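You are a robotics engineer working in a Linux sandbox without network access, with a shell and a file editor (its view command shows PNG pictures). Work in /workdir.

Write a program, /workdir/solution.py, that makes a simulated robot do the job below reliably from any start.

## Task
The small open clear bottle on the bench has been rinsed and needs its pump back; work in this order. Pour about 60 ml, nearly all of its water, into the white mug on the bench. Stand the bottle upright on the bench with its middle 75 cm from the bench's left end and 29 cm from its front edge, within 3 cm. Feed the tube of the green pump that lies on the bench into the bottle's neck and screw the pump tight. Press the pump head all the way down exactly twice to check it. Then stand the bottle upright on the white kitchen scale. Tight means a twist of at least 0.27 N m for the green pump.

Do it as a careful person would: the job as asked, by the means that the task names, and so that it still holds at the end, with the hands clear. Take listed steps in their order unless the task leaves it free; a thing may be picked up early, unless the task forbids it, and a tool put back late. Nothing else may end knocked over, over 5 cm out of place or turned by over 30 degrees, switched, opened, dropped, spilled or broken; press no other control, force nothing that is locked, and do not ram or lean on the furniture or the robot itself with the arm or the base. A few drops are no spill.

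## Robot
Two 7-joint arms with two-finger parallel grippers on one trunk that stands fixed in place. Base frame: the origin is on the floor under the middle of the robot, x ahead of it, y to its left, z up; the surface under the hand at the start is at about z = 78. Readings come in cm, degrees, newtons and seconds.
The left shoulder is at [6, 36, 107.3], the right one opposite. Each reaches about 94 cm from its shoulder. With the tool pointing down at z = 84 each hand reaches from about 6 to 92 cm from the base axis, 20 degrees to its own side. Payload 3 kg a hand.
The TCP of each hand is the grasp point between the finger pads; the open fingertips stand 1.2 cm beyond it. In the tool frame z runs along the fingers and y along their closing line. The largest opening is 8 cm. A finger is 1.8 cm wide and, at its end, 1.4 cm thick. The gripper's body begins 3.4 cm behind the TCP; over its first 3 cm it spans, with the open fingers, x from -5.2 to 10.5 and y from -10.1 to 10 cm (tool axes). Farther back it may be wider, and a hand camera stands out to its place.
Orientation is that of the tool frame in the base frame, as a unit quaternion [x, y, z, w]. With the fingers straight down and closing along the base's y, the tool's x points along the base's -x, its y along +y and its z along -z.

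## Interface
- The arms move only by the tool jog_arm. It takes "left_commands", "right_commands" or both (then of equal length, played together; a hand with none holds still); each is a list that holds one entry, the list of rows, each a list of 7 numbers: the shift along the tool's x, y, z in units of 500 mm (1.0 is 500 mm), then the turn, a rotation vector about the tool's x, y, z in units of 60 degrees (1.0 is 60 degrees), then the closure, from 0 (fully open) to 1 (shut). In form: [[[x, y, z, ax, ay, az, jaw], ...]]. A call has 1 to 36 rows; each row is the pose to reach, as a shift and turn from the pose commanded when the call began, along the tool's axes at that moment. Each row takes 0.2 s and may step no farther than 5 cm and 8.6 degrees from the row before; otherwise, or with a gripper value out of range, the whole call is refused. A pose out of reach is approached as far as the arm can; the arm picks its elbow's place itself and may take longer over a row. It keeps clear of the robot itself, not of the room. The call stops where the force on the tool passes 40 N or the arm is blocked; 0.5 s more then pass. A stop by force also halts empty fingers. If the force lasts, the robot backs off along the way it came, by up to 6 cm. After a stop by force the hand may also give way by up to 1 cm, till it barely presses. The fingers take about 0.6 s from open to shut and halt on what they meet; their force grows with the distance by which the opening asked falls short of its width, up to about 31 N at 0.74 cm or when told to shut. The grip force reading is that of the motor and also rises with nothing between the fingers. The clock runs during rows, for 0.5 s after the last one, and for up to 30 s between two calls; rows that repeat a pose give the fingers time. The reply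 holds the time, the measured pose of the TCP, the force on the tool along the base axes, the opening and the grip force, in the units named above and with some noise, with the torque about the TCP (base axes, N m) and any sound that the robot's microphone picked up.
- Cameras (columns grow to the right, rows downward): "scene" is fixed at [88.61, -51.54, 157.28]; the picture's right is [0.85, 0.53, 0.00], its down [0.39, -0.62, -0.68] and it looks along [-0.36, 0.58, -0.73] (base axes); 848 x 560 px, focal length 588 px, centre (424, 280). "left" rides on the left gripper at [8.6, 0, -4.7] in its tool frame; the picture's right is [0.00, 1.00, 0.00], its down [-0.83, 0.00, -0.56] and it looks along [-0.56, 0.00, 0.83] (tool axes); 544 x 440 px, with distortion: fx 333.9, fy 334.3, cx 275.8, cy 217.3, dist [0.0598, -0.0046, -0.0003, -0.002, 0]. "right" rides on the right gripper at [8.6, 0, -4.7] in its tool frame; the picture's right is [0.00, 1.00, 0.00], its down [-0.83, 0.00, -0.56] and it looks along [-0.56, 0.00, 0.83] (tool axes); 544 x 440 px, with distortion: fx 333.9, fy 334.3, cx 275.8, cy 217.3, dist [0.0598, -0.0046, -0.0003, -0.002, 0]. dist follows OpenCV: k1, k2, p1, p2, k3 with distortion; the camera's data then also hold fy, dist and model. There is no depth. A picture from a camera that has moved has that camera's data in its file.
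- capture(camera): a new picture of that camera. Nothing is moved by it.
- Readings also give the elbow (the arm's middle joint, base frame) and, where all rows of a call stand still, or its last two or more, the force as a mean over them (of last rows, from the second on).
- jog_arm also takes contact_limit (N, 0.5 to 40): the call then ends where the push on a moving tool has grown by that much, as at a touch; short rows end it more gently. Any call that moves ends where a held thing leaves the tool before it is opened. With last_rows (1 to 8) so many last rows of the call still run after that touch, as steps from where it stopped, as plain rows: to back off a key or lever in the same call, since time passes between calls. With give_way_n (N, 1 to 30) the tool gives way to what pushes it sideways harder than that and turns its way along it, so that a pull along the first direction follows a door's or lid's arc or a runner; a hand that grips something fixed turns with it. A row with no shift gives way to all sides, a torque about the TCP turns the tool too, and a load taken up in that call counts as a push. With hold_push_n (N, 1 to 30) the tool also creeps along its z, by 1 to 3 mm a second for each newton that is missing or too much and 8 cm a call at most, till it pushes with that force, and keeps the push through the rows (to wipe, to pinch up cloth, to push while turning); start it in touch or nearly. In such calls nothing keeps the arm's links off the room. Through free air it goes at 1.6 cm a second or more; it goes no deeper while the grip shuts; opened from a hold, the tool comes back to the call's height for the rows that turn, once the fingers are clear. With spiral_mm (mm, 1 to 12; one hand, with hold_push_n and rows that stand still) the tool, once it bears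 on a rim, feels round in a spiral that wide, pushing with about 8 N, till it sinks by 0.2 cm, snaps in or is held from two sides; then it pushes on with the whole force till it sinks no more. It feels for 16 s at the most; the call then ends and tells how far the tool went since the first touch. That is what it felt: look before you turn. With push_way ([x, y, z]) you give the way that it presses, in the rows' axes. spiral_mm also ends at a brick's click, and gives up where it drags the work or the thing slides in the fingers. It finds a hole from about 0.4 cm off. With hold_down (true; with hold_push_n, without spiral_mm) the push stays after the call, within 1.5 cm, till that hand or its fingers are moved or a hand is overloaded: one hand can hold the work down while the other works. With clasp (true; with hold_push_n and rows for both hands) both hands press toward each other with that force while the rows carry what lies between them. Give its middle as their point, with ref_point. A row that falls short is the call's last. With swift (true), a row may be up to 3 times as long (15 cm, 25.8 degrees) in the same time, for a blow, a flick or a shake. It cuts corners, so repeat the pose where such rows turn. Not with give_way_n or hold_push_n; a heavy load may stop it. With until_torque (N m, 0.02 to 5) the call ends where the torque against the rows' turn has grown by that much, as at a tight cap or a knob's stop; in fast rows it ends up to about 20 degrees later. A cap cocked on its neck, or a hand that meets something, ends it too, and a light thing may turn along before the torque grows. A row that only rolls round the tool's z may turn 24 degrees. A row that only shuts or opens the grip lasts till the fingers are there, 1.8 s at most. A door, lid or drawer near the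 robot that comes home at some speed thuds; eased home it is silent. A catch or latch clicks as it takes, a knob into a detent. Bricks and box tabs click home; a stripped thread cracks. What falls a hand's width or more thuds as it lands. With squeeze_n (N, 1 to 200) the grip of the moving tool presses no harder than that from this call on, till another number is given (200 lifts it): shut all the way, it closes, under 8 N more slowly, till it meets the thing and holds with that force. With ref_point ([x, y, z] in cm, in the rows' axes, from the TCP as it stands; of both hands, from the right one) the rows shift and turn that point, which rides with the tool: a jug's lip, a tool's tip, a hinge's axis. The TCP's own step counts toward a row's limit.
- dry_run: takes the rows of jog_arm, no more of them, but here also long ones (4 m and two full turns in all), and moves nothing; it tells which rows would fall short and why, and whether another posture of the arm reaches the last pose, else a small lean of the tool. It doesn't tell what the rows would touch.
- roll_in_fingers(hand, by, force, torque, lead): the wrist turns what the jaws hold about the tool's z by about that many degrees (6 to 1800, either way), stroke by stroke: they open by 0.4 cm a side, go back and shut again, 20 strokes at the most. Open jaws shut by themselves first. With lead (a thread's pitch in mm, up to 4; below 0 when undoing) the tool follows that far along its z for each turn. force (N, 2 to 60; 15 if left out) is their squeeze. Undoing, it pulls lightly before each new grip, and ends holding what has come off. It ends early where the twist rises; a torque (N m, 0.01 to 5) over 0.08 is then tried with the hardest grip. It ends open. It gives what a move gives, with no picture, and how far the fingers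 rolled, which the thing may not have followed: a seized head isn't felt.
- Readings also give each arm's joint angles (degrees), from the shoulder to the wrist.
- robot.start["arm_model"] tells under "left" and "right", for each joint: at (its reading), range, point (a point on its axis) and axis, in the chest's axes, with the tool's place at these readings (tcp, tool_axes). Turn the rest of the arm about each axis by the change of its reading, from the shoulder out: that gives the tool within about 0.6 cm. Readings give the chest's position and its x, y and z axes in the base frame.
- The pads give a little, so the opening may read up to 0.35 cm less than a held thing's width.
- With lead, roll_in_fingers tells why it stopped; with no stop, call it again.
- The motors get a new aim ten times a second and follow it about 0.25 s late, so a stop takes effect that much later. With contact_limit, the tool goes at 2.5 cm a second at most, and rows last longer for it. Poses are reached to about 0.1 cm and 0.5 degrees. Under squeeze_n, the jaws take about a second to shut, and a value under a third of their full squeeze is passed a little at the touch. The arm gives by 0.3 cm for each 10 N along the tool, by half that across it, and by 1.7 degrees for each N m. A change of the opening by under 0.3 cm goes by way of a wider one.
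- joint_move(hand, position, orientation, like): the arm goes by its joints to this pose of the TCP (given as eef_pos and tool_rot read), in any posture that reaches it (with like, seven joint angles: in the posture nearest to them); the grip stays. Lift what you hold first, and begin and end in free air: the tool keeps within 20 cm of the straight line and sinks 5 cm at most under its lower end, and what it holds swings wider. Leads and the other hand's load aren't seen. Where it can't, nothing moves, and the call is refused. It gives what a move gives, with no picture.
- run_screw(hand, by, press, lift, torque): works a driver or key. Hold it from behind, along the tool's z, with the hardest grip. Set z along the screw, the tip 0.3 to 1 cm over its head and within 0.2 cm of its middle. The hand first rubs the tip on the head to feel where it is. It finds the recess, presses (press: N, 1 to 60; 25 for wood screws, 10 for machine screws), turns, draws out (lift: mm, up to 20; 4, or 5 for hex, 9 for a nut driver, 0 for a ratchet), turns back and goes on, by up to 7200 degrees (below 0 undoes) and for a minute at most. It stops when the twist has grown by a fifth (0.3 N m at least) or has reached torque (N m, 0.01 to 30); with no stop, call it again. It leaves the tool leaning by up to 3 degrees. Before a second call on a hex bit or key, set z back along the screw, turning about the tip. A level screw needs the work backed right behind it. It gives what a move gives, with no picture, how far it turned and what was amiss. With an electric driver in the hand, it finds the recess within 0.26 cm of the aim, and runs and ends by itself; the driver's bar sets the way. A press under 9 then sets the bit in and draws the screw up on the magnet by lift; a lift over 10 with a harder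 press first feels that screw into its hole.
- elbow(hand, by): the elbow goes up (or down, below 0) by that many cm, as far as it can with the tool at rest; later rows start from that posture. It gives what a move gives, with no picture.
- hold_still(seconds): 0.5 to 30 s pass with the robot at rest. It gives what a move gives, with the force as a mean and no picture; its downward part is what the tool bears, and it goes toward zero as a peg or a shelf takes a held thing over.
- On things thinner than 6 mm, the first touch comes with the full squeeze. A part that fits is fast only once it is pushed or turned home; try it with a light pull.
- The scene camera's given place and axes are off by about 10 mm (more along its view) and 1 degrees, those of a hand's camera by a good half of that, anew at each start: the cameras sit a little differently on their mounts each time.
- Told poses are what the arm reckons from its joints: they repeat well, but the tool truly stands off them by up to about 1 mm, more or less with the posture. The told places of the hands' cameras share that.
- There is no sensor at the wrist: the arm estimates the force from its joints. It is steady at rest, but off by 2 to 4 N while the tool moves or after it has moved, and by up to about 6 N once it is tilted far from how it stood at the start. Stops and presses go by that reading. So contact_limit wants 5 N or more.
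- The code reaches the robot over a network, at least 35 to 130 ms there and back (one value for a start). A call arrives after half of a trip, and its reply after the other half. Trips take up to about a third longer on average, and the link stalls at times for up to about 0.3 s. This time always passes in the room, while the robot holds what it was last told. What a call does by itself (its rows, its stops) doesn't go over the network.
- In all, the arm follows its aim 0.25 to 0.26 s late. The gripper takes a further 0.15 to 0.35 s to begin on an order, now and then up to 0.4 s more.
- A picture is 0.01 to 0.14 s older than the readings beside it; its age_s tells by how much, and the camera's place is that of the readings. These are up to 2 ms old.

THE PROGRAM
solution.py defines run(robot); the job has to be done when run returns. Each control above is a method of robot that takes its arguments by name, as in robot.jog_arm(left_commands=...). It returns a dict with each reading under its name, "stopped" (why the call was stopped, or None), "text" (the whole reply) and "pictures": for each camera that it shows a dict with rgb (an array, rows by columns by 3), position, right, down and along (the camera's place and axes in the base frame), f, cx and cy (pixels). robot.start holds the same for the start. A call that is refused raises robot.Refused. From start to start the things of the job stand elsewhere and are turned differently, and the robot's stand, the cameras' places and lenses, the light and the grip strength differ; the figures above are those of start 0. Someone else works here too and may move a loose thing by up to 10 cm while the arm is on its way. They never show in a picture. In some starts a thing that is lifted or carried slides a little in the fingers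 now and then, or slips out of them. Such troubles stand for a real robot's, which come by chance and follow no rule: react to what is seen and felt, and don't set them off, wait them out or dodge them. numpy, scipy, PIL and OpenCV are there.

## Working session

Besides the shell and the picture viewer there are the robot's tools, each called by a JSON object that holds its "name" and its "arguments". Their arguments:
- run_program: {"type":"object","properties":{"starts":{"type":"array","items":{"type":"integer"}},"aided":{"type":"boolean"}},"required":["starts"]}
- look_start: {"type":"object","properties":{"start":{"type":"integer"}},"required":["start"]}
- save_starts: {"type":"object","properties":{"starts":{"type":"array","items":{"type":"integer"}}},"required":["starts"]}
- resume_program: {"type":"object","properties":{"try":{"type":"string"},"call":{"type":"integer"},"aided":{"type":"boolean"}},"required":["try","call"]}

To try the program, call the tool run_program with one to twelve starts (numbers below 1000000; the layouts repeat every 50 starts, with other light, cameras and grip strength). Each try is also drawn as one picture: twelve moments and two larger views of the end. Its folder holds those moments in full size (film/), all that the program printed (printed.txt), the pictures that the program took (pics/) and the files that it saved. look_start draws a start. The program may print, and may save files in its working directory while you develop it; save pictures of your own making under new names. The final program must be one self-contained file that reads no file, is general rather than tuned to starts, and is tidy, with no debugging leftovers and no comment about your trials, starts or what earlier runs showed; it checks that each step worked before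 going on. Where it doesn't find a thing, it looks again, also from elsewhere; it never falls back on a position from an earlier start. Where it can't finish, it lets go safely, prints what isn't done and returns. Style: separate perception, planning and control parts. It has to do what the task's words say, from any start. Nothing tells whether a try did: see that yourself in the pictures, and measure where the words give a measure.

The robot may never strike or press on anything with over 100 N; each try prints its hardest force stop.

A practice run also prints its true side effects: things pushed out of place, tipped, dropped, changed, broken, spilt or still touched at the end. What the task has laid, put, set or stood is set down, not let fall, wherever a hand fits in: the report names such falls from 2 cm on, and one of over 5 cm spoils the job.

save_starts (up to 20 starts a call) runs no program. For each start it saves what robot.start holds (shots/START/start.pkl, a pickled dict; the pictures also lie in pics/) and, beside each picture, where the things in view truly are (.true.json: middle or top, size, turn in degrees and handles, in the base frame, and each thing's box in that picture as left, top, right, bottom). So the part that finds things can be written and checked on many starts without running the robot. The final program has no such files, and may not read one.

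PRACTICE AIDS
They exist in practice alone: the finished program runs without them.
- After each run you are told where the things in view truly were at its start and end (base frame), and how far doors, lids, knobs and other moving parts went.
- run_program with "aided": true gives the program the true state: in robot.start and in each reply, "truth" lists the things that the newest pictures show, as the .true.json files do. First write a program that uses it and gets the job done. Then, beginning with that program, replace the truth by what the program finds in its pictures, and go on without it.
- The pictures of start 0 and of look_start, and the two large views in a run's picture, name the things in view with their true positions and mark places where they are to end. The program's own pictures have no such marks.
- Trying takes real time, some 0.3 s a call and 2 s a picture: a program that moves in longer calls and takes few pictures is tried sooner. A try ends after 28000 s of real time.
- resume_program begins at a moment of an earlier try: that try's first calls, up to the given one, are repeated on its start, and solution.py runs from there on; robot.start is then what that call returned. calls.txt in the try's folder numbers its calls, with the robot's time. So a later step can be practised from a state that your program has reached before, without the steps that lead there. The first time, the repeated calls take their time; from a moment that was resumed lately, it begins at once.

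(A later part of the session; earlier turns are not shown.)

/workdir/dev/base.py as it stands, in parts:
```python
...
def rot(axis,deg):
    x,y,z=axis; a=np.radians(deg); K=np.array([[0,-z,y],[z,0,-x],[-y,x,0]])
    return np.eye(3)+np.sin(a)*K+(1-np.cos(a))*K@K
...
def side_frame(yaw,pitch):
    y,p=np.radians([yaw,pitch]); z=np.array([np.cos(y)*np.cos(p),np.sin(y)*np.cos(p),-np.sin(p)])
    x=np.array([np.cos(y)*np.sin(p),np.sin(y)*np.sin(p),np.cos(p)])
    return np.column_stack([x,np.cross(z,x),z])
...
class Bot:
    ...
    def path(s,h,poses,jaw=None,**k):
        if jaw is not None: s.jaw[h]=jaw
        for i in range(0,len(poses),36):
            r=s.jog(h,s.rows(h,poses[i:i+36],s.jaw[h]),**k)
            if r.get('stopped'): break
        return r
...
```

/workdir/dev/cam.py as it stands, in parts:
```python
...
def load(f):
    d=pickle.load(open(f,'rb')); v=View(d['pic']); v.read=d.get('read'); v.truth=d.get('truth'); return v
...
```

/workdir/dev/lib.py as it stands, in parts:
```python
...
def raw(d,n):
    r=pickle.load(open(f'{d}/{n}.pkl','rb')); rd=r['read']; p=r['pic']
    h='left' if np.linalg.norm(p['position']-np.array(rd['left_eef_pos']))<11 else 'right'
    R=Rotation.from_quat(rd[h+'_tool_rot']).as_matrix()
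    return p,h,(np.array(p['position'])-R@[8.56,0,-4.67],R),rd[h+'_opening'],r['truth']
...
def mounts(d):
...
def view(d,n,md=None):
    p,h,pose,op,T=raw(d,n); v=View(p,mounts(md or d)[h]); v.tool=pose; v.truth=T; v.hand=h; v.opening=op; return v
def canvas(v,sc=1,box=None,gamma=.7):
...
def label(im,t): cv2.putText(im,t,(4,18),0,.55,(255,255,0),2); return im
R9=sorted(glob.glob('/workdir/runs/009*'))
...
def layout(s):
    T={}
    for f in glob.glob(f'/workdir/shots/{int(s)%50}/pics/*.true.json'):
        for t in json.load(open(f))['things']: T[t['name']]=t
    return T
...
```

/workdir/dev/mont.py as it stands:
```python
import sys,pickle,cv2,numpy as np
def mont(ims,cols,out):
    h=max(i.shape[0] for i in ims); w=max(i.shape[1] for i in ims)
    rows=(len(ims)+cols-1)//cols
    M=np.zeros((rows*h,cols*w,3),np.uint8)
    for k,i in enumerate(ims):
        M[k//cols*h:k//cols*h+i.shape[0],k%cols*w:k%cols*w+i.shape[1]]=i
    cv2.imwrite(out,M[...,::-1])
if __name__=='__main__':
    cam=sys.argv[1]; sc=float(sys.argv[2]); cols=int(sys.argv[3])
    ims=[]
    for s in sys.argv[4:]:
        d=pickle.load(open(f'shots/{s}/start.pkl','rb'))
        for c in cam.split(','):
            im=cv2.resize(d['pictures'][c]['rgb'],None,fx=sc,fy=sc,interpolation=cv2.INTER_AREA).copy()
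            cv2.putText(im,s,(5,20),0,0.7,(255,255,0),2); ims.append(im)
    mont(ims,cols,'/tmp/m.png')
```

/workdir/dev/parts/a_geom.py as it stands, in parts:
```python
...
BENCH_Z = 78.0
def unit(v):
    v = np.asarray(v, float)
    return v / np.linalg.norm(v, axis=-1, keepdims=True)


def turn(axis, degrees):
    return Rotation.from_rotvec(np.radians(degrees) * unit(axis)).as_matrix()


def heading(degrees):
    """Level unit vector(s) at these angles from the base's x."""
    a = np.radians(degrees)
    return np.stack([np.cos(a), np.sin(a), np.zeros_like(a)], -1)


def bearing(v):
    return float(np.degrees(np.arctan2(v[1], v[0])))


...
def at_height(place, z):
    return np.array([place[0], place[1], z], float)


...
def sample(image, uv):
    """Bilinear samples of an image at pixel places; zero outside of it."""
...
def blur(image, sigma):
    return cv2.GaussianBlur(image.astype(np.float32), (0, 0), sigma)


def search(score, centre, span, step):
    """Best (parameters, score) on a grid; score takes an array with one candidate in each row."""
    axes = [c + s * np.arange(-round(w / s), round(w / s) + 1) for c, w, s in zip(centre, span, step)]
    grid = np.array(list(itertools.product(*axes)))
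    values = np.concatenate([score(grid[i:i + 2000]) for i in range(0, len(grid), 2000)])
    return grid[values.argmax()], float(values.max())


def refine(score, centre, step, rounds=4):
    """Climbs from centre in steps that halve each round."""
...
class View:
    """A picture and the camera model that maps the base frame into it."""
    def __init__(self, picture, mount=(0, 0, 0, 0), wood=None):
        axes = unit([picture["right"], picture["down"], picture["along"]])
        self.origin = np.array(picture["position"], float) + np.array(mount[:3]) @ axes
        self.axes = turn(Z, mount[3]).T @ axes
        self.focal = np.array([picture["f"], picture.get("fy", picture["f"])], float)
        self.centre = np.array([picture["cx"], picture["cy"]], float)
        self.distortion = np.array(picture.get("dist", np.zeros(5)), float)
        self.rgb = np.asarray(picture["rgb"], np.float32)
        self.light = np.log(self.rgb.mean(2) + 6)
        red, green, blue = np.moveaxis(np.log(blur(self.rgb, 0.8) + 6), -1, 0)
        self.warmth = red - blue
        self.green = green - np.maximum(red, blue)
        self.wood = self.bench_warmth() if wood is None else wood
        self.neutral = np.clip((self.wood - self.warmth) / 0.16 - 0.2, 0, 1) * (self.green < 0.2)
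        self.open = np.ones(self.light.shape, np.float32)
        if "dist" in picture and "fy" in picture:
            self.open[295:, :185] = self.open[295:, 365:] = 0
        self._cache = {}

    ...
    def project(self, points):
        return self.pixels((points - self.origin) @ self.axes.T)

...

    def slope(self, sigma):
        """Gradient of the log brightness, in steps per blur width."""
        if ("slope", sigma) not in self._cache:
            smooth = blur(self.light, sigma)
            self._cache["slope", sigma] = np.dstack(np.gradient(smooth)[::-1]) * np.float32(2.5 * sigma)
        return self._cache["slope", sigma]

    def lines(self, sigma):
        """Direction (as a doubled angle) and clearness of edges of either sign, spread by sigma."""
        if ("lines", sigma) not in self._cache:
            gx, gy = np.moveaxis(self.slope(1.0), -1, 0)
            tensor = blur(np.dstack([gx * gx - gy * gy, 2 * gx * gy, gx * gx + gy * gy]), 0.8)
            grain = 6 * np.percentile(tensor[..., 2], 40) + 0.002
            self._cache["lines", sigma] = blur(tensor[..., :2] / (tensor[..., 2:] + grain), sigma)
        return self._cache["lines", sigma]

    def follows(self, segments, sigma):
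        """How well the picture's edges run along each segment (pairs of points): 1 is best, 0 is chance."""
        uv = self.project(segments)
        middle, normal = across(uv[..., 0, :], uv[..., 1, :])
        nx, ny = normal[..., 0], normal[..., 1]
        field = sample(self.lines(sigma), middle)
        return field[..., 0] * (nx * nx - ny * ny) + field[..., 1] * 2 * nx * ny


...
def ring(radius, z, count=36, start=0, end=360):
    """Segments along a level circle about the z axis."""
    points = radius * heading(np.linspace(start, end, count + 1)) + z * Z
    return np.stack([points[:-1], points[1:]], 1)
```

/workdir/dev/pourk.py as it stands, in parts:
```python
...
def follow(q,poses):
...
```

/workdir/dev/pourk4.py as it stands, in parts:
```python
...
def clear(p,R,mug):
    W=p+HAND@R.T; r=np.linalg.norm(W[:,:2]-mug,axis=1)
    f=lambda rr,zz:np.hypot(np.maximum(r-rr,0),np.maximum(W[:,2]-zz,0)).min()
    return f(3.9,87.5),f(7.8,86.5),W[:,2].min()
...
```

View /tmp/m.png

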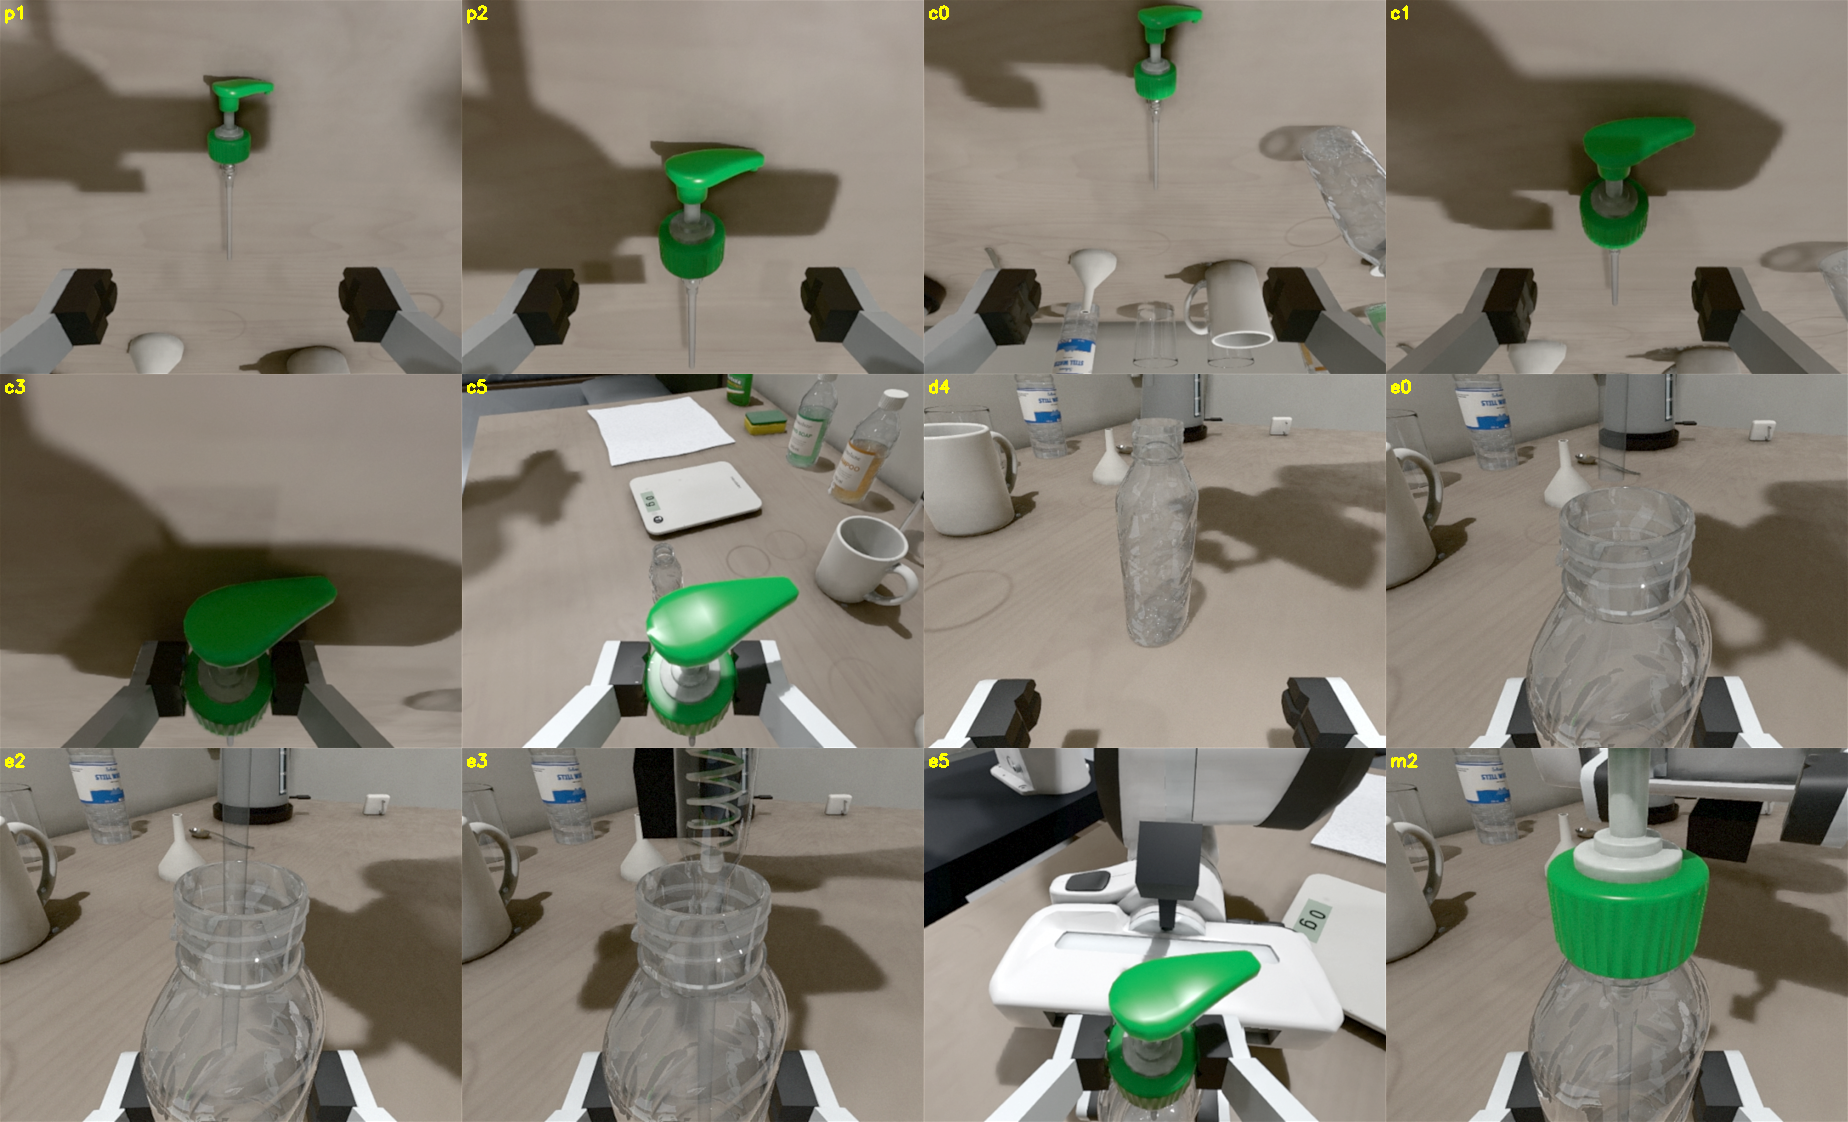

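```bash
cd /workdir && cat > /tmp/z.py <<'E'
import sys; sys.path.insert(0,'/workdir/dev')
from lib import *
from scipy.optimize import minimize
R='/workdir/runs/00%d_start0'
A=heading(np.arange(0,360,15.))
def disc(r,z,x=0): return r*A+[x,0,z]
def pieces(S):
    rc,h0,h1,ch,rb,zb,rs,z1,z2,rh,z3,z4,rt,xn,rn,zn,dn=S
    return [(np.vstack([disc(rc,h0),disc(rc,h1-ch),disc(rc-ch,h1)]),1),(np.vstack([disc(rb,h1),disc(rb,zb)]),0),(np.vstack([disc(.3,zb),disc(.3,z1)]),0),
            (np.vstack([disc(rs,z1),disc(rs,z2)]),1),(np.vstack([disc(rs,z2),disc(rh,z3),disc(rt,z4),disc(rn,zn-dn,xn),disc(rn,zn+dn,xn)]),1)]
def render(v,o,F,P):
    im=np.zeros(v.light.shape,np.uint8); eye=(v.origin-o)@F[:,2]
    for pts,g in sorted(P,key=lambda p:-abs(p[0][:,2].mean()-eye)):
        uv=v.project(o+pts@F.T); cv2.fillConvexPoly(im,cv2.convexHull(np.round(uv*16).astype(np.int32)),255*g,cv2.LINE_AA,4)
    return im.astype(np.float32)/255
def gm(v): return np.clip((v.green-.25)/.3,0,1)
def frame(yaw,roll): # lying, tube toward yaw
    z=-heading(yaw); x=turn(z,roll)@Z; return np.column_stack([x,np.cross(z,x),z])
V=[view(R%k,n) for k,n in((3,'p1'),(3,'p2'),(5,'c0'),(5,'c1'),(5,'c2'),(8,'m2'))]
G=[gm(v) for v in V]
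print([np.percentile(v.green[v.green>.3],[10,50,90]) for v in V])
S0=np.array([1.4,-.8,.8,.15,.8,1.2,.55,2.3,3.0,1.0,3.4,3.75,.7,2.6,.25,3.5,.15])
def poses(p): return [(np.array([p[0],p[1],p[2]]),frame(0,p[3]))]*5+[(np.array([p[4],p[5],p[6]]),np.eye(3))]
def iou(a,b): return (a*b).sum()/(a+b-a*b).sum()
t=V[5].truth['clear bottle']['centre']; print(t)
p0=np.array([54.15,-20,79.4,100,t[0],t[1],90.4]); sc=np.array([1,1,1,30,1,1,1])
def cost(x):
    p=p0+x[:7]*sc; S=S0+x[7:]; S[1]=-S[2]; P=pieces(S)
    return -sum(iou(render(v,*po,P),g) for v,po,g in zip(V,poses(p),G))
x=np.zeros(24)
for st in(.1,.05,.025,.012):
  for it in range(4):
    c=cost(x)
    for i in range(24):
        for sg in(1,-1):
            while True:
                y=x.copy(); y[i]+=sg*st; cy=cost(y)
                if cy<c-1e-5: x,c=y,cy
                else: break
p=p0+x[:7]*sc; S=S0+x[7:]; S[1]=-S[2]; print(p,S,c)
ims=[]
for v,po,g in zip(V,poses(p),G):
    r=render(v,*po,pieces(S)); c=v.project(po[0]+1.5*po[1][:,2]); w=int(3.6*334/np.linalg.norm(v.origin-po[0])); w=min(w,130)
    im=(255*(v.rgb/255)**.7).astype(np.uint8); sc_=200/w
    M=np.array([[sc_,0,200-c[0]*sc_],[0,sc_,200-c[1]*sc_]]); im=cv2.warpAffine(im,M,(400,400),flags=cv2.INTER_CUBIC); rr=cv2.warpAffine(r,M,(400,400))
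    cv2.drawContours(im,cv2.findContours((rr>.5).astype(np.uint8),cv2.RETR_LIST,cv2.CHAIN_APPROX_NONE)[0],-1,(255,0,0),1); ims.append(label(im,'%.2f'%iou(r,g)))
mont(ims,3,'/tmp/m.png')
E
time python3 /tmp/z.py
```

```text
[array([0.56, 1.03, 1.22]), array([0.72, 1.2 , 1.49]), array([0.44, 1.08, 1.32]), array([0.76, 1.31, 1.6 ]), array([0.78, 1.59, 1.86]), array([0.88, 0.98, 1.03])]
[61.3, -5.0, 84.4]
[ 54.12 -19.96  79.42 112.36  61.29  -5.03  90.4 ] [ 1.38 -0.73  0.73  0.11  0.89  0.91  0.6   2.36  3.05  0.94  3.52  3.88  0.77  2.58  0.42  3.41  0.17] -5.4612713
real	0m3.100s
user	0m3.180s
sys	0m0.080s
```

View /tmp/m.png

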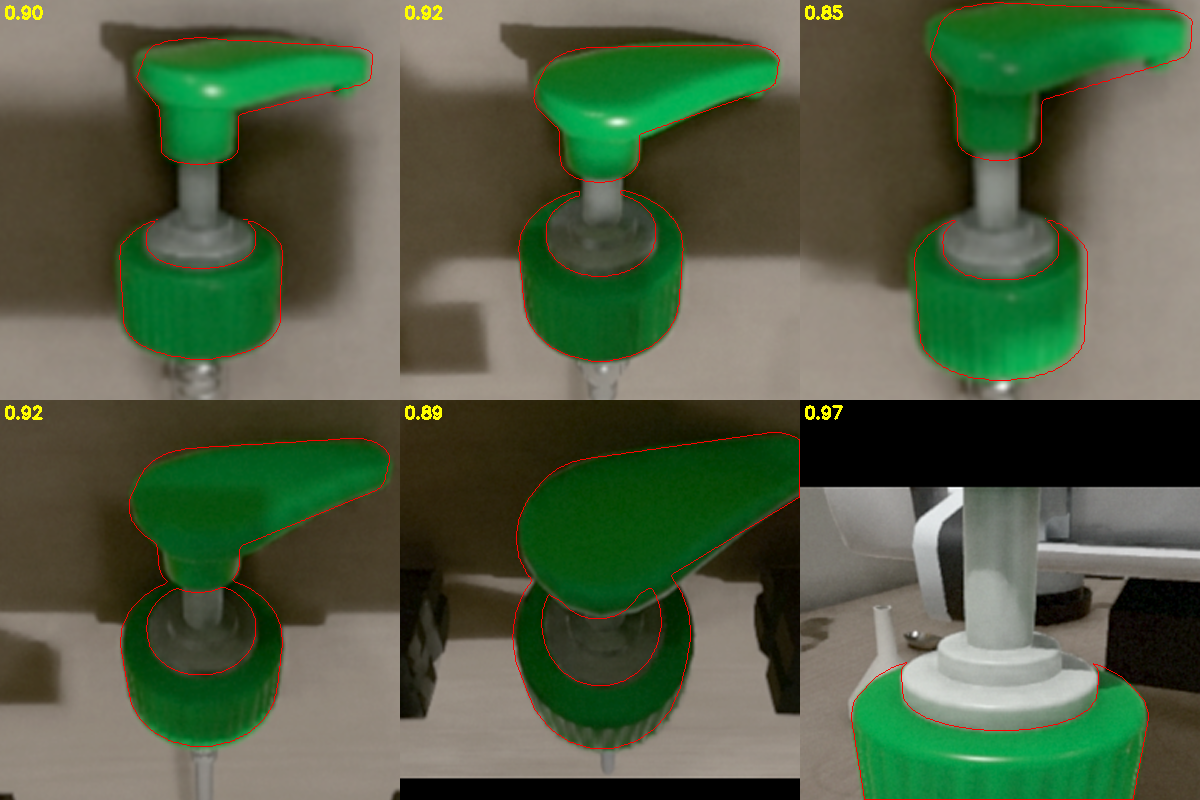

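```bash
cd /workdir && cat dev/pourk4.py; python3 - <<'E'
import pickle,numpy as np
np.set_printoptions(precision=1,suppress=True,linewidth=200)
d=pickle.load(open('/workdir/shots/0/start.pkl','rb')); m=d['arm_model']['left']; print(np.array(m['range']).T); print(np.array(m['point']))
E
for s in 51 71 77 53; do echo $s; grep -E "^move" runs/009_start$s/printed.txt | tail -7 | sed -E 's/ F .*//; s/err.*q/q/' ; done
```

```text
exec(open('dev/pourk.py').read().split('g=np.array')[0])
P=8; u=np.array([np.cos(np.radians(P)),0,-np.sin(np.radians(P))])
def box(xr,yr,zr,s=1.5):
    g=[np.linspace(a,b,int((b-a)/s)+2) for a,b in(xr,yr,zr)]
    return np.stack(np.meshgrid(*g),-1).reshape(-1,3)
HAND=np.vstack([box((-1,1),(-3.4,3.4),(-1,1.2)),box((-1.1,1.1),(-4.5,4.5),(-3.4,-1)),box((-2.3,2.3),(-10.1,10.1),(-6,-3.4)),box((-3.2,3.2),(-10.1,10.1),(-10,-6)),box((-5.2,-2),(-2.3,2.3),(-8,-3.4)),box((7,10.5),(-1.5,1.5),(-7,-3.4)),box((-5,5),(-5,5),(-20,-10),3)])
def clear(p,R,mug):
    W=p+HAND@R.T; r=np.linalg.norm(W[:,:2]-mug,axis=1)
    f=lambda rr,zz:np.hypot(np.maximum(r-rr,0),np.maximum(W[:,2]-zz,0)).min()
    return f(3.9,87.5),f(7.8,86.5),W[:,2].min()
def orient(tilt,az,spin):
    # bottle axis by tilt/az; tool z pitched by spin
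    return rot(Z,az)@rot([0,1,0],tilt)@rot(Z,spin)@side_frame(0,P)
g=np.array([60,12,84.5])
for gy in (20,35,50):
  q0,w=follow(k.at,[(g+[-8,-5,20],side_frame(90,90)),(g+[-8,-5,15],side_frame(gy+30,50)),(g+[-8,-5,5],side_frame(gy,P)),(g,side_frame(gy,P)),(g+[0,0,12],side_frame(gy,P))]); print(gy,q0,w)
q0,w=follow(k.at,[(g+[-8,-5,20],side_frame(90,90)),(g+[-8,-5,15],side_frame(65,50)),(g+[-8,-5,5],side_frame(35,P)),(g,side_frame(35,P)),(g+[0,0,12],side_frame(35,P))])
for mug in ([70,10],[80,3],[88,2],[90,-1],[93,-1]):
    v=np.array(mug)-[6,36]; beta=np.degrees(np.arctan2(v[1],v[0])); print('mug',mug,'D %.0f beta %.0f'%(np.linalg.norm(v),beta))
    for spin in (85,75,65,55):
        row=[]
        for az in (-80,-70,-60,-50,-40):
            poses=[];cl=[]
            for th in (45,70,85,100,115):
                R=orient(th,beta+az,spin); a=R@u; dn=unit(-Z+a*a[2]); h=unit(a*[1,1,0])
                lip=np.r_[mug,91+max(0,95-th)*.15]-1.5*h
                poses.append((lip-6.3*a-1.1*dn,R)); cl.append(clear(*poses[-1],mug))
            q,w=follow(q0,poses); row.append('%3.0f'%w if q is not None else '  -')
        print('  spin',spin,*row,'clear',np.round(np.min(cl,0),1).tolist(),q)
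[[-164.  -99. -164.    6. -164.  -33. -209.]
 [ 164.   99.  164.  174.  164.  179.  119.]]
[[ 6.  36.   0. ]
 [ 6.  36.   0. ]
 [ 0.5 37.1 31.1]
 [ 8.3 34.7 32.5]
 [45.9 23.5 31.9]
 [45.9 23.5 31.9]
 [54.4 21.  21.2]]
51
move left t=10.0 at [53.35 12.52 99.37] q [18.2, 8.6, 18.6, 120.9, -37.7, 68.2, -51.6]
move left t=11.6 at [45.08  9.74 93.43] q [29.5, 11.2, 23.7, 134.9, -66.7, 75.0, -34.2]
move left t=13.0 at [47.41 11.52 86.04] q [36.5, 29.5, 18.0, 134.2, -91.2, 90.4, -17.7]
move left t=14.6 at [54.48 16.76 84.44] q [31.0, 32.0, 11.5, 131.8, -101.3, 84.4, -17.8]
move left t=18.4 at [54.66 16.88 95.51] q [29.5, 14.1, 12.6, 138.0, -97.9, 79.9, -28.9]
move left t=21.4 at [72.57 10.31 97.69] q [14.0, 26.0, 6.4, 103.6, -160.0, 14.6, -51.7]
move left t=23.0 at [78.12  9.99 94.34] q [33.7, 39.0, -20.0, 90.1, -119.8, 7.4, -95.2]
71
move right t=11.6 at [59.63 15.08 99.4 ] q [41.4, 48.6, 18.3, 60.3, -45.8, 87.3, -63.7]
move right t=13.2 at [51.19 15.26 93.54] q [51.3, 37.8, 13.1, 93.8, -72.3, 76.7, -50.3]
move right t=14.8 at [53.87 14.3  85.94] q [58.5, 48.5, 3.9, 95.5, -95.4, 79.2, -36.6]
move right t=16.4 at [62.21 11.57 84.57] q [53.5, 53.5, 0.0, 88.7, -100.1, 72.6, -37.5]
move right t=19.8 at [62.51 11.52 95.46] q [53.0, 40.6, 0.1, 94.6, -97.8, 71.2, -45.2]
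move right t=25.1 at [ 62.39 -31.57  97.67] q [-82.7, 36.0, 84.1, 139.4, -153.9, 34.9, -86.0]
move right t=26.6 at [ 67.8  -32.84  94.3 ] q [-60.3, 32.2, 64.9, 129.0, -137.2, 39.1, -109.7]
77
move right t=11.9 at [47.02 12.13 99.48] q [34.8, 27.1, 28.1, 97.0, -45.8, 77.6, -53.1]
move right t=13.5 at [38.58 11.55 93.59] q [46.8, 25.0, 26.6, 116.2, -73.1, 78.9, -40.4]
move right t=14.9 at [41.5  10.74 86.09] q [55.2, 38.4, 17.7, 117.4, -98.5, 89.2, -27.1]
move right t=16.6 at [49.94  8.79 84.34] q [50.3, 41.6, 12.6, 113.2, -105.6, 82.4, -27.4]
move right t=20.2 at [50.39  8.78 95.55] q [48.6, 26.7, 13.8, 118.6, -102.1, 78.8, -36.2]
move right t=23.3 at [ 77.   -13.97  97.52] q [15.8, 31.0, 0.2, 95.3, -160.1, 11.1, -49.1]
move right t=25.6 at [ 82.7  -14.03  94.46] q [42.8, 52.1, -43.1, 77.8, -109.4, -6.6, -89.6]
53
move right t=12.2 at [59.25 15.47 99.19] q [41.5, 48.3, 18.6, 61.3, -46.2, 86.7, -63.1]
move right t=13.8 at [50.76 15.42 93.53] q [51.3, 37.6, 13.6, 94.0, -72.3, 77.0, -50.7]
move right t=15.3 at [53.42 14.7  86.06] q [58.6, 48.3, 4.3, 95.9, -96.1, 79.5, -36.3]
move right t=17.0 at [61.75 11.94 84.43] q [53.4, 53.3, 0.6, 88.9, -100.1, 72.6, -37.6]
move right t=20.1 at [62.06 11.92 95.46] q [53.1, 40.4, 0.6, 94.9, -98.2, 71.4, -44.9]
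move right t=23.2 at [ 82.59 -10.01  97.6 ] q [19.7, 43.4, -4.8, 75.0, -148.3, 2.7, -58.9]
move right t=25.2 at [88.11 -9.99 94.49] q [17.2, 53.6, -4.0, 68.4, -87.4, 10.7, -135.8]
```

```bash
cd /workdir && cat dev/pourk.py | head -20; cat > /tmp/pk.py <<'E'
import sys; sys.path.insert(0,'/workdir/dev')
exec(open('dev/pourk4.py').read().split('g=np.array([60')[0])
def pose(tilt,yaw,spin,mug,z,short=1.3):
    R=rot([0,1,0],tilt)@rot(Z,spin)@side_frame(0,P); R=rot(Z,yaw-np.degrees(np.arctan2(R[1,2],R[0,2])))@R
    a=R@u; dn=unit(-Z+a*a[2]); h=unit(a*[1,1,0]); lip=np.r_[mug,z]-short*h
    return lip-6.3*a-1.1*dn-.3*R[:,2],R
for spin in (50,55,60,65,73):
    print(spin,[np.round(clear(*pose(t,0,spin,[0,0],z),[0,0]),1).tolist() for t,z in((30,100),(50,97.5),(70,94.5),(80,93.2),(90,92.3),(100,91.5),(115,90.5))])
g=np.array([60,12,84.5])
q0,w=follow(k.at,[(g+[-8,-5,20],side_frame(90,90)),(g+[-8,-5,15],side_frame(65,50)),(g+[-8,-5,5],side_frame(35,P)),(g,side_frame(35,P)),(g+[0,0,12],side_frame(35,P))])
for mug in ([65,25],[70,10],[80,3],[88,2],[90,-1],[93,-1],[98,0]):
    v=np.array(mug)-[6,36]; beta=np.degrees(np.arctan2(v[1],v[0])); print('mug',mug,'D %.0f'%(np.linalg.norm(v)))
    for spin in (55,62):
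        row=[]
        for dy in (50,42,34,26,18):
            poses=[pose(t,beta+dy,spin,mug,z) for t,z in((30,100),(50,97.5),(70,94.5),(90,92.3),(115,90.5))]
            q,w=follow(q0,poses); row.append('%3.0f'%w if q is not None else '  -')
            if dy==34: qq=q
        print('  spin',spin,*row,qq)
E
python3 /tmp/pk.py
```

```text
import sys; sys.path.insert(0,'dev')
from kin import *
np.set_printoptions(precision=0,suppress=True,linewidth=200)
d=pickle.load(open('shots/0/start.pkl','rb')); k=Kin(d,'left'); Z=np.array([0,0,1.])
def follow(q,poses):
    p0,R0,_,_=k.fk(q); worst=99; 
    for p,R in poses:
        rv=Rot.from_matrix(R0.T@R).as_rotvec(); n=int(max(1,np.linalg.norm(p-p0)/4,np.degrees(np.linalg.norm(rv))/8))+1
        for i in range(1,n+1):
            q2=k.ik(p0+(p-p0)*i/n,R0@Rot.from_rotvec(rv*i/n).as_matrix(),q,n=25,margin=1)
            if q2 is None: return None,0
            q=q2; worst=min(worst,np.minimum(q-k.lim[:,0],k.lim[:,1]-q).min())
        p0,R0=p,R
    return q,worst
g=np.array([60,12,85.5]); P=10
q0,_=follow(k.at,[(g+[0,10,15],side_frame(-70,P)),(g,side_frame(-70,P)),(g+[0,0,12],side_frame(-70,P))])
print(q0)
u=np.array([np.cos(np.radians(P)),0,-np.sin(np.radians(P))])
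for mug in ([75,-4],[80,3],[88,2],[90,-1],[93,12],[96,0],[75,-20],[70,10]):
    v=np.array(mug)-[6,36]; beta=np.degrees(np.arctan2(v[1],v[0])); print('mug',mug,'D %.0f beta %.0f'%(np.linalg.norm(v),beta))
50 [[5.1, 4.9, 91.0], [4.2, 4.0, 89.2], [3.7, 3.1, 87.9], [3.6, 2.7, 87.8], [4.0, 2.8, 87.8], [4.3, 3.0, 87.7], [2.3, 3.3, 87.9]]
55 [[5.0, 4.3, 90.6], [4.1, 3.1, 88.6], [3.5, 2.2, 87.1], [3.5, 1.8, 87.0], [3.9, 2.1, 87.0], [4.2, 2.3, 86.9], [2.1, 2.8, 87.2]]
60 [[5.0, 3.8, 90.2], [3.9, 2.1, 88.0], [3.4, 1.3, 86.4], [3.4, 1.0, 86.2], [3.8, 1.4, 86.3], [4.1, 1.6, 86.2], [1.9, 2.2, 86.6]]
65 [[4.5, 3.3, 89.8], [3.8, 1.2, 87.4], [3.3, 0.5, 85.8], [3.3, 0.3, 85.5], [3.7, 0.6, 85.7], [3.9, 1.0, 85.6], [1.7, 1.8, 86.0]]
73 [[3.5, 2.8, 89.3], [2.7, 0.2, 86.7], [2.3, 0.0, 84.8], [2.7, 0.0, 84.5], [3.3, 0.0, 84.7], [3.5, 0.4, 84.6], [1.3, 1.3, 85.1]]
mug [65, 25] D 60
  spin 55  35  34  33  24   7 [  23.   12.  -15.  132. -126.   33. -153.]
  spin 62  35  34  33  20   5 [  25.   12.  -15.  135. -131.   41. -145.]
mug [70, 10] D 69
  spin 55  40  43  44  31   7 [  31.   24.  -12.  114. -119.   29. -161.]
  spin 62  48  48  39  25   7 [  33.   24.  -13.  117. -125.   36. -151.]
mug [80, 3] D 81
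  spin 55  26  26  29  35  20 [  25.   41.   -5.   87. -103.   26. -180.]
  spin 62  35  38  43  37  17 [  30.   41.  -11.   89. -112.   29. -166.]
mug [88, 2] D 89
  spin 55  12  11   9   6   - [  17.   57.    4.   64.  -92.   29. -200.]
  spin 62  22  23  25  27  30 [  22.   56.   -3.   66. -100.   29. -184.]
mug [90, -1] D 92
  spin 55   4   2   -   -   - None
  spin 62  15  15  14  11   - [  20.   64.    3.   53.  -96.   30. -195.]
mug [93, -1] D 95
  spin 55   -   -   -   -   - None
  spin 62   -   -   -   -   - None
mug [98, 0] D 99
  spin 55   -   -   -   -   - None
  spin 62   -   -   -   -   - None
```

```bash
cd /workdir && python3 - <<'E'
f='dev/parts/a_geom.py'; s=open(f).read()
s=s.replace('''        self.open = np.ones(self.light.shape, np.float32)
        if "dist" in picture and "fy" in picture:
            self.open[295:, :185] = self.open[295:, 365:] = 0
''','''        self.free = np.ones(self.light.shape, np.float32)
''')
s=s.replace('''    def slope(self, sigma):''','''    def hide(self, solid):
        """Marks what lies behind a convex solid (its corners, base frame) as unseen."""
        corners = np.round(self.project(solid)).astype(np.int32)
        cv2.fillConvexPoly(self.free, cv2.convexHull(corners), 0)

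    def read(self, image, points):
        """An image's values where these points show."""
        return sample(image, self.project(points))

    def pixels_per_cm(self, point):
        return self.focal[0] / np.linalg.norm(point - self.origin)

    def slope(self, sigma):''')
s=s.replace('''        if ("lines", sigma) not in self._cache:
''','''        sigma = max(round(sigma * 2) / 2, 0.5)
        if ("lines", sigma) not in self._cache:
''')
s=s.replace('''        """How well the picture's edges run along each segment (pairs of points): 1 is best, 0 is chance."""
''','''        """How well edges run along each segment (1 is best, 0 is chance), and whether it is in sight."""
''')
s=s.replace('''        return field[..., 0] * (nx * nx - ny * ny) + field[..., 1] * 2 * nx * ny
''','''        return field[..., 0] * (nx * nx - ny * ny) + field[..., 1] * 2 * nx * ny, sample(self.free, middle)
''')
s+='''

def box(xs, ys, zs):
    return np.array(list(itertools.product(xs, ys, zs)), float)


def seen_mean(parts, least):
    """Mean over the (values, in sight) parts of several views; under `least` points in sight it fades out."""
    total = sum((values * seen).sum(-1) for values, seen in parts)
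    return total / np.maximum(sum(seen.sum(-1) for _, seen in parts), least)


def places(xy, z=BENCH_Z):
    return np.c_[xy[:, :2], np.full(len(xy), z)]


def peaks(score, centre, reach, step, count, gap):
    """The best few (x, y) of a score, at least gap apart, in a square about centre."""
    offsets = np.arange(-reach, reach + step / 2, step)
    grid = np.array(centre[:2]) + np.array(list(itertools.product(offsets, offsets)))
    values = np.concatenate([score(grid[i:i + 2000]) for i in range(0, len(grid), 2000)])
    found = []
    for _ in range(count):
        if values.max() == -np.inf:
            break
        found.append(grid[values.argmax()])
        values[np.linalg.norm(grid - found[-1], axis=1) < gap] = -np.inf
    return found
'''
open(f,'w').write(s)
E
cat > dev/parts/c_things.py <<'E'


def hide_fingers(view, tool, opening):
    tcp, axes = tool
    for side in (1, -1):
        tip = box((-1, 1), side * (opening / 2 + np.array([-0.05, 1.6])), (-0.7, 1.3))
        root = box((-1.2, 1.2), side * (opening / 2 + np.array([0.7, 3.2])), (-2.4,))
        view.hide(tcp + np.vstack([tip, root]) @ axes.T)


def find_bench_corner(view):
    """Front left corner of the bench and the turn of its front edge, or None."""
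    step = blur(view.warmth, 1.5)

    def edge(points, inward):
        """Steps from bare surroundings to warm wood across lines of points."""
        inside = [view.project(points + d * inward) for d in (0.6, 2.0)]
        outside = view.project(points - 0.6 * inward)
        wood = np.minimum(*(sample(step, uv) for uv in inside))
        rise = np.clip(np.minimum(wood, view.wood) - sample(step, outside), -0.1, 0.2) / 0.2
        return rise, sample(view.free, outside) * sample(view.free, inside[1])

    def front(lines):
        inward = heading(lines[:, 1])[:, None]
        along = np.cross(Z, inward) * np.linspace(-25, 15, 40)[:, None]
        return seen_mean([edge(at_height(view.origin, BENCH_Z) + lines[:, :1, None] * X + along, inward)], 25)

    (ahead, angle), clear = search(front, [-10, 0], [25, 6], [0.25, 0.5])
    start, inward = at_height(view.origin, BENCH_Z) + ahead * X, heading(angle)
    leftward = np.cross(Z, inward)

    def end(offsets):
        points = start + offsets[:, :, None] * leftward + np.linspace(1, 24, 24)[:, None] * inward
        return seen_mean([edge(points, -leftward)], 12)

    (aside,), clear_end = search(end, [20], [30], [0.25])
    return (start + aside * leftward, angle, clear, clear_end)


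BOTTLE_PROFILE = np.array([(0.4, 2.45, 1.9), (2.5, 2.45, 1.9), (4.6, 2.45, 1.9), (6.7, 2.45, 1.9), (8.8, 2.45, 1.9),
                           (9.5, 2.25, 1.8), (11.1, 1.25, 1.2), (11.6, 1.17, 1.17), (12.7, 1.17, 1.17)])
MOUTH_Z, MOUTH_RADIUS = 12.78, 1.13


def bottle_outline(eye, poses):
    """Segments along the outline of standing bottles (rows of x, y, yaw) as seen from eye, and which exist."""
    feet, major = places(poses), heading(poses[:, 2])
    frames = np.stack([major, np.cross(Z, major), np.broadcast_to(Z, major.shape)], 1)
    ex, ey, ez = np.einsum("nij,nj->in", frames, eye - feet)[..., None]
    shares = np.linspace(0, 1, 4)
    share = np.stack([shares[:-1], shares[1:]], 1).ravel()
    low, high = BOTTLE_PROFILE[:-1, None], BOTTLE_PROFILE[1:, None]
    z, a, b = (low + (high - low) * share[:, None]).reshape(-1, 3).T
    dz, da, db = np.repeat((high - low)[:, 0], len(share), 0).T
    grazing = (a * b - (z - ez) * (da * b + a * db) / (2 * dz)) / (np.hypot(b * ex, a * ey) + 1e-6)
    segments, exists = [], []
    for side in (1, -1):
        angle = np.arctan2(a * ey, b * ex) + side * np.arccos(grazing.clip(-1, 1))
        points = np.stack([a * np.cos(angle), b * np.sin(angle), np.broadcast_to(z, angle.shape)], -1)
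        segments.append(points.reshape(len(poses), -1, 2, 3))
        exists.append((np.abs(grazing) < 0.9).reshape(len(poses), -1, 2).all(-1))
    steep = np.hypot(ex, ey) < 0.45 * ez
    for shape, shows in ((ring(MOUTH_RADIUS, MOUTH_Z, 12), np.ones_like(steep)),
                         (ring(1, 8.8, 32) * [2.42, 1.87, 1], steep)):
        segments.append(np.broadcast_to(shape, (len(poses),) + shape.shape))
        exists.append(np.repeat(shows, len(shape), 1))
    return feet[:, None, None] + np.concatenate(segments, 1) @ frames[:, None], np.concatenate(exists, 1)


def fit_bottle(views, near, reach):
    """Standing bottle's (x, y, yaw) by its outline, and how well it fits."""
    def fit(spread):
        def score(poses):
            parts = []
            for view in views:
                segments, exists = bottle_outline(view.origin, poses)
                values, seen = view.follows(segments, spread * view.pixels_per_cm(at_height(near, 85)))
                parts.append((values, seen * exists))
            return seen_mean(parts, 30)
        return score

    pose, _ = search(fit(0.2), [near[0], near[1], 0], [reach, reach, 60], [0.3, 0.3, 60])
    pose, _ = refine(fit(0.12), pose, [0.15, 0.15, 30], 2)
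    return refine(fit(0.04), pose, [0.08, 0.08, 10], 2)


def find_bottle(views, near, reach):
    """Looks for a greyish patch of the bottle's size on the wood and fits the outline to the likeliest ones."""
    def patch(view):
        size = view.pixels_per_cm(at_height(near, 83))
        return blur(view.neutral, 0.7 * size) - 1.5 * blur(view.neutral, 3.5 * size)

    patches = [patch(view) for view in views]

    def grey(xy):
        axis = places(xy)[:, None] + np.array([1.0, 3, 5, 7])[:, None] * Z
        return seen_mean([(view.read(image, axis), view.read(view.free, axis))
                          for view, image in zip(views, patches)], 4)

    fits = [fit_bottle(views, xy, 1.5) for xy in peaks(grey, near, reach, 0.7, 5, 4)]
    return sorted([(fit + grey(pose[None])[0], fit, pose) for pose, fit in fits], key=lambda f: -f[0])


def find_mouth(view, expected, axes, span):
    """Middle of the bottle's mouth from close by, searched within span along the bottle's axes."""
    eye = bearing((view.origin - expected) @ axes)
    shape = np.concatenate([ring(MOUTH_RADIUS, 0, 48), ring(1.03, 0.02, 16, eye - 100, eye + 100),
                            ring(1.04, -1.5, 8, eye + 135, eye + 225), ring(1.27, -1.3, 12, eye - 70, eye + 70)])

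    def fit(sigma):
        return lambda shifts: seen_mean([view.follows(expected + (shifts[:, None, None] + shape) @ axes.T, sigma)], 60)

    shift, _ = search(fit(4), [0, 0, 0], span, [0.08, 0.08, 0.08])
    shift, _ = refine(fit(2), shift, [0.06, 0.04, 0.04], 2)
    shift, quality = refine(fit(1), shift, [0.03, 0.02, 0.02], 3)
    return expected + axes @ shift, quality


MUG_RADIUS, MUG_TOP = 3.9, 87.5


def find_mug(views, near, reach):
    """Middle of the mug's rim: a thin white ring of the right size at the right height."""
    edges = np.concatenate([ring(MUG_RADIUS, 0, 24), ring(MUG_RADIUS - 0.42, 0, 24)])
    spokes = heading(np.arange(0, 360, 15.0))

    def fit(spread):
        def score(xy):
            middles, parts, whites = places(xy, MUG_TOP), [], []
            for view in views:
                parts.append(view.follows(middles[:, None, None] + edges,
                                          spread * view.pixels_per_cm(at_height(near, MUG_TOP))))
                inner, rim, outer = (view.project(middles[:, None] + (MUG_RADIUS + d) * spokes)
                                     for d in (-0.9, -0.2, 0.5))
                ridge = sample(view.light, rim) - (sample(view.light, inner) + sample(view.light, outer)) / 2
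                whites.append((np.clip(ridge / 0.3, -1, 1), sample(view.free, inner) * sample(view.free, outer)))
            return (seen_mean(parts, 24) + seen_mean(whites, 12)) / 2
        return score

    fits = [refine(fit(0.06), xy, [0.2, 0.2], 3) for xy in peaks(fit(0.25), near, reach, 0.4, 4, 3)]
    return sorted(fits, key=lambda f: -f[1])


SCALE_SIZE, SCALE_TOP = (22.0, 17.0), 79.8


def find_scale(views, near, reach):
    """The white scale's (x, y, yaw), with yaw pointing away from its keys."""
    half = np.array([SCALE_SIZE[0] / 2, SCALE_SIZE[1] / 2, 0])
    along = np.linspace(-0.8, 0.8, 7)
    border = np.array([(s, t, 0) for s in (1, -1) for t in along] + [(t, s, 0) for s in (1, -1) for t in along])
    outward = np.where(np.abs(border) == 1, border, 0)

    def laid(poses, shape):
        x = heading(poses[:, 2])[:, None]
        return places(poses, SCALE_TOP)[:, None] + shape[:, :1] * x + shape[:, 1:2] * np.cross(Z, x)

    def fit(margin):
        def score(poses):
            parts = []
            for view in views:
                inner, outer = (view.project(laid(poses, border * half + d * outward)) for d in (-margin, margin))
                step = sample(view.light, inner) - sample(view.light, outer)
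                parts.append((np.tanh(step / 0.3) * np.minimum(4 * sample(view.neutral, inner), 1),
                              sample(view.free, inner) * sample(view.free, outer)))
            return seen_mean(parts, 24)
        return score

    pose, _ = search(fit(1.5), [near[0], near[1], 0], [reach, reach, 90], [2, 2, 10])
    pose, _ = refine(fit(0.8), pose, [1, 1, 5], 2)
    pose, quality = refine(fit(0.3), pose, [0.3, 0.3, 1.5], 2)
    keys = box(np.arange(-9.5, -6.9, 0.5), np.arange(-6, 6.1, 0.5), (0,))
    ends = [laid(pose[None], end * keys)[0] for end in (1, -1)]
    light = [seen_mean([(view.read(view.light, end), view.read(view.free, end)) for view in views], 1) for end in ends]
    return pose + [0, 0, 180 * (light[1] < light[0])], quality
E
cat >> dev/lib.py <<'E'
def view(d,n,md=None,wood=None):
    p,h,pose,op,T=raw(d,n); v=View(p,mounts(md or d)[h],wood); v.tool=pose; v.truth=T; v.hand=h; v.opening=op; hide_fingers(v,pose,op); return v
E
cat > /tmp/z.py <<'E'
import sys; sys.path.insert(0,'/workdir/dev')
from lib import *
for d in R9:
    T=layout(d[-2:]); B=np.array(T['bench']['top']); t0=time.time()
    c,ang,q1,q2=find_bench_corner(view(d,'corner')); t1=time.time()
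    V=[view(d,'sl'),view(d,'sr')]; G=B+[-22,5,0]
    fb=find_bottle(V,G+[0,5,0],30); t2=time.time(); tb=T['clear bottle']
    fm=find_mug(V,G+[15,0,0],32); t3=time.time()
    fs,qs=find_scale(V,G+[10,15,0],24); t4=time.time()
    print(d[-2:],'corner',(c-B-[-51,80,0])[:2],ang,'%.2f %.2f'%(q1,q2),'| bottle',fb[0][2][:2]-tb['centre'][:2],'%.2f %.2f / %.2f %.2f'%(*fb[0][:2],*fb[1][:2]),'| mug',fm[0][0]-T['mug']['centre'][:2],'%.2f/%.2f'%(fm[0][1],fm[1][1]),'| scale',fs-[*(B[:2]+[-10,28]),0],'%.2f'%qs,np.diff([t0,t1,t2,t3,t4]).round(1))
E
python3 /tmp/z.py
```

```text
51 corner [ 0.28 -0.35] -0.5 0.72 1.00 | bottle [-0.06 -0.1 ] 1.13 0.58 / 0.40 0.24 | mug [-1.95  0.4 ] 0.87/0.63 | scale [-0.15  0.    0.25] 0.88 [0.1 0.3 0.8 0.1]
52 corner [ 0.04 -0.28] -1.0 0.83 1.00 | bottle [-0.08 -0.43] 0.71 0.49 / 0.53 0.24 | mug [-0.7   1.45] 0.94/0.45 | scale [ 0.   -0.35  0.  ] 0.74 [0.1 0.2 0.8 0.1]
53 corner [0.19 0.02] -1.5 0.53 1.00 | bottle [-0.03 -0.09] 1.08 0.67 / 0.55 0.38 | mug [0.65 1.7 ] 0.88/0.50 | scale [ 0.   -0.15  0.  ] 0.92 [0.  0.3 0.8 0.1]
54 corner [-0.31 -0.17] 0.0 0.95 1.00 | bottle [-0.05 -0.21] 0.92 0.55 / 0.48 0.20 | mug [-1.9  0.6] 0.95/0.41 | scale [-0.15  0.    0.  ] 0.98 [0.  0.3 0.8 0.1]
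55 corner [-0.54  0.37] -4.0 0.40 0.79 | bottle [ 0.19 -0.38] 0.88 0.68 / 0.54 0.22 | mug [1.15 1.2 ] 0.88/0.51 | scale [ 0.05 -0.6   0.  ] 0.83 [0.  0.2 0.8 0.1]
56 corner [-1.36 -0.82] 2.0 0.38 0.79 | bottle [-0.18 -0.22] 0.94 0.62 / 0.61 0.26 | mug [ 22.8  -11.25] 0.61/0.60 | scale [-0.45 -0.3   0.  ] 0.76 [0.  0.2 0.8 0.1]
57 corner [-1.06 -0.19] 0.0 0.52 0.95 | bottle [-0.45 -0.47] 0.72 0.54 / 0.60 0.30 | mug [0.45 1.9 ] 0.91/0.44 | scale [-1.1  -0.15 -0.25] 0.73 [0.  0.2 0.8 0.1]
58 corner [-0.31 -0.14] 0.0 0.88 1.00 | bottle [0.04 0.07] 1.09 0.68 / 0.43 0.30 | mug [1.35 1.  ] 0.97/0.54 | scale [-0.1  0.   0. ] 0.98 [0.  0.2 0.8 0.1]
65 corner [ 0.23 -0.16] -0.5 0.68 1.00 | bottle [-0.18 -0.27] 0.97 0.68 / 0.51 0.41 | mug [-1.1  -2.25] 0.60/0.46 | scale [-0.2  -0.35  0.  ] 0.73 [0.  0.3 0.8 0.1]
71 corner [ 0.53 -0.15] -0.5 0.87 1.00 | bottle [ 0.34 -0.09] 0.79 0.51 / 0.76 0.47 | mug [0.05 1.95] 0.94/0.45 | scale [0.3 0.  0. ] 0.85 [0.  0.2 0.8 0.1]
73 corner [-23.77  -6.12] 0.0 0.47 0.97 | bottle [0.   0.05] 0.91 0.51 / 0.60 0.37 | mug [ 1.7  -0.35] 0.98/0.46 | scale [-0.1   0.35  0.  ] 0.98 [0.  0.2 0.8 0.1]
77 corner [0.12 0.07] -0.5 0.77 1.00 | bottle [-0.04  0.31] 0.71 0.45 / 0.68 0.55 | mug [ 0.9  -1.55] 0.95/0.48 | scale [ -0.2    0.05 180.  ] 0.98 [0.  0.3 0.8 0.1]
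```

```bash
cd /workdir && cat > /tmp/z.py <<'E'
import sys; sys.path.insert(0,'/workdir/dev')
from lib import *
ims=[]
for s in (55,56,57,73):
    d=f'/workdir/runs/009_start{s}'; v=view(d,'corner'); ims.append(label(cv2.resize(np.dstack([(np.clip((v.warmth-v.wood)/.6+.6,0,1)*255).astype(np.uint8)]*3),None,fx=.8,fy=.8),str(s)))
for s,n in ((71,'sl'),(71,'sr'),(77,'sl'),(77,'sr'),(56,'sl'),(56,'sr'),(65,'sl'),(65,'sr')):
    d=f'/workdir/runs/009_start{s}'; T=layout(s); B=np.array(T['bench']['top']); V=[view(d,'sl'),view(d,'sr')]; G=B+[-22,5,0]; v=V[n=='sr']
    im,dr=canvas(v,.8)
    for (_,_,p),c in zip(find_bottle(V,G+[0,5,0],30)[:2],((255,0,0),(0,0,255))):
        sg,ex=bottle_outline(v.origin,p[None]); dr(sg[ex].mean(1),c)
    dr(at_height(find_mug(V,G+[15,0,0],32)[0][0],87.5)+ring(3.9,0).mean(1),(0,255,0)); im[cv2.resize(v.free,im.shape[1::-1])<.5]//=2
    ims.append(label(im,f'{s}{n}'))
mont(ims,4,'/tmp/m.png')
E
python3 /tmp/z.py
```

```text
(no output)
```

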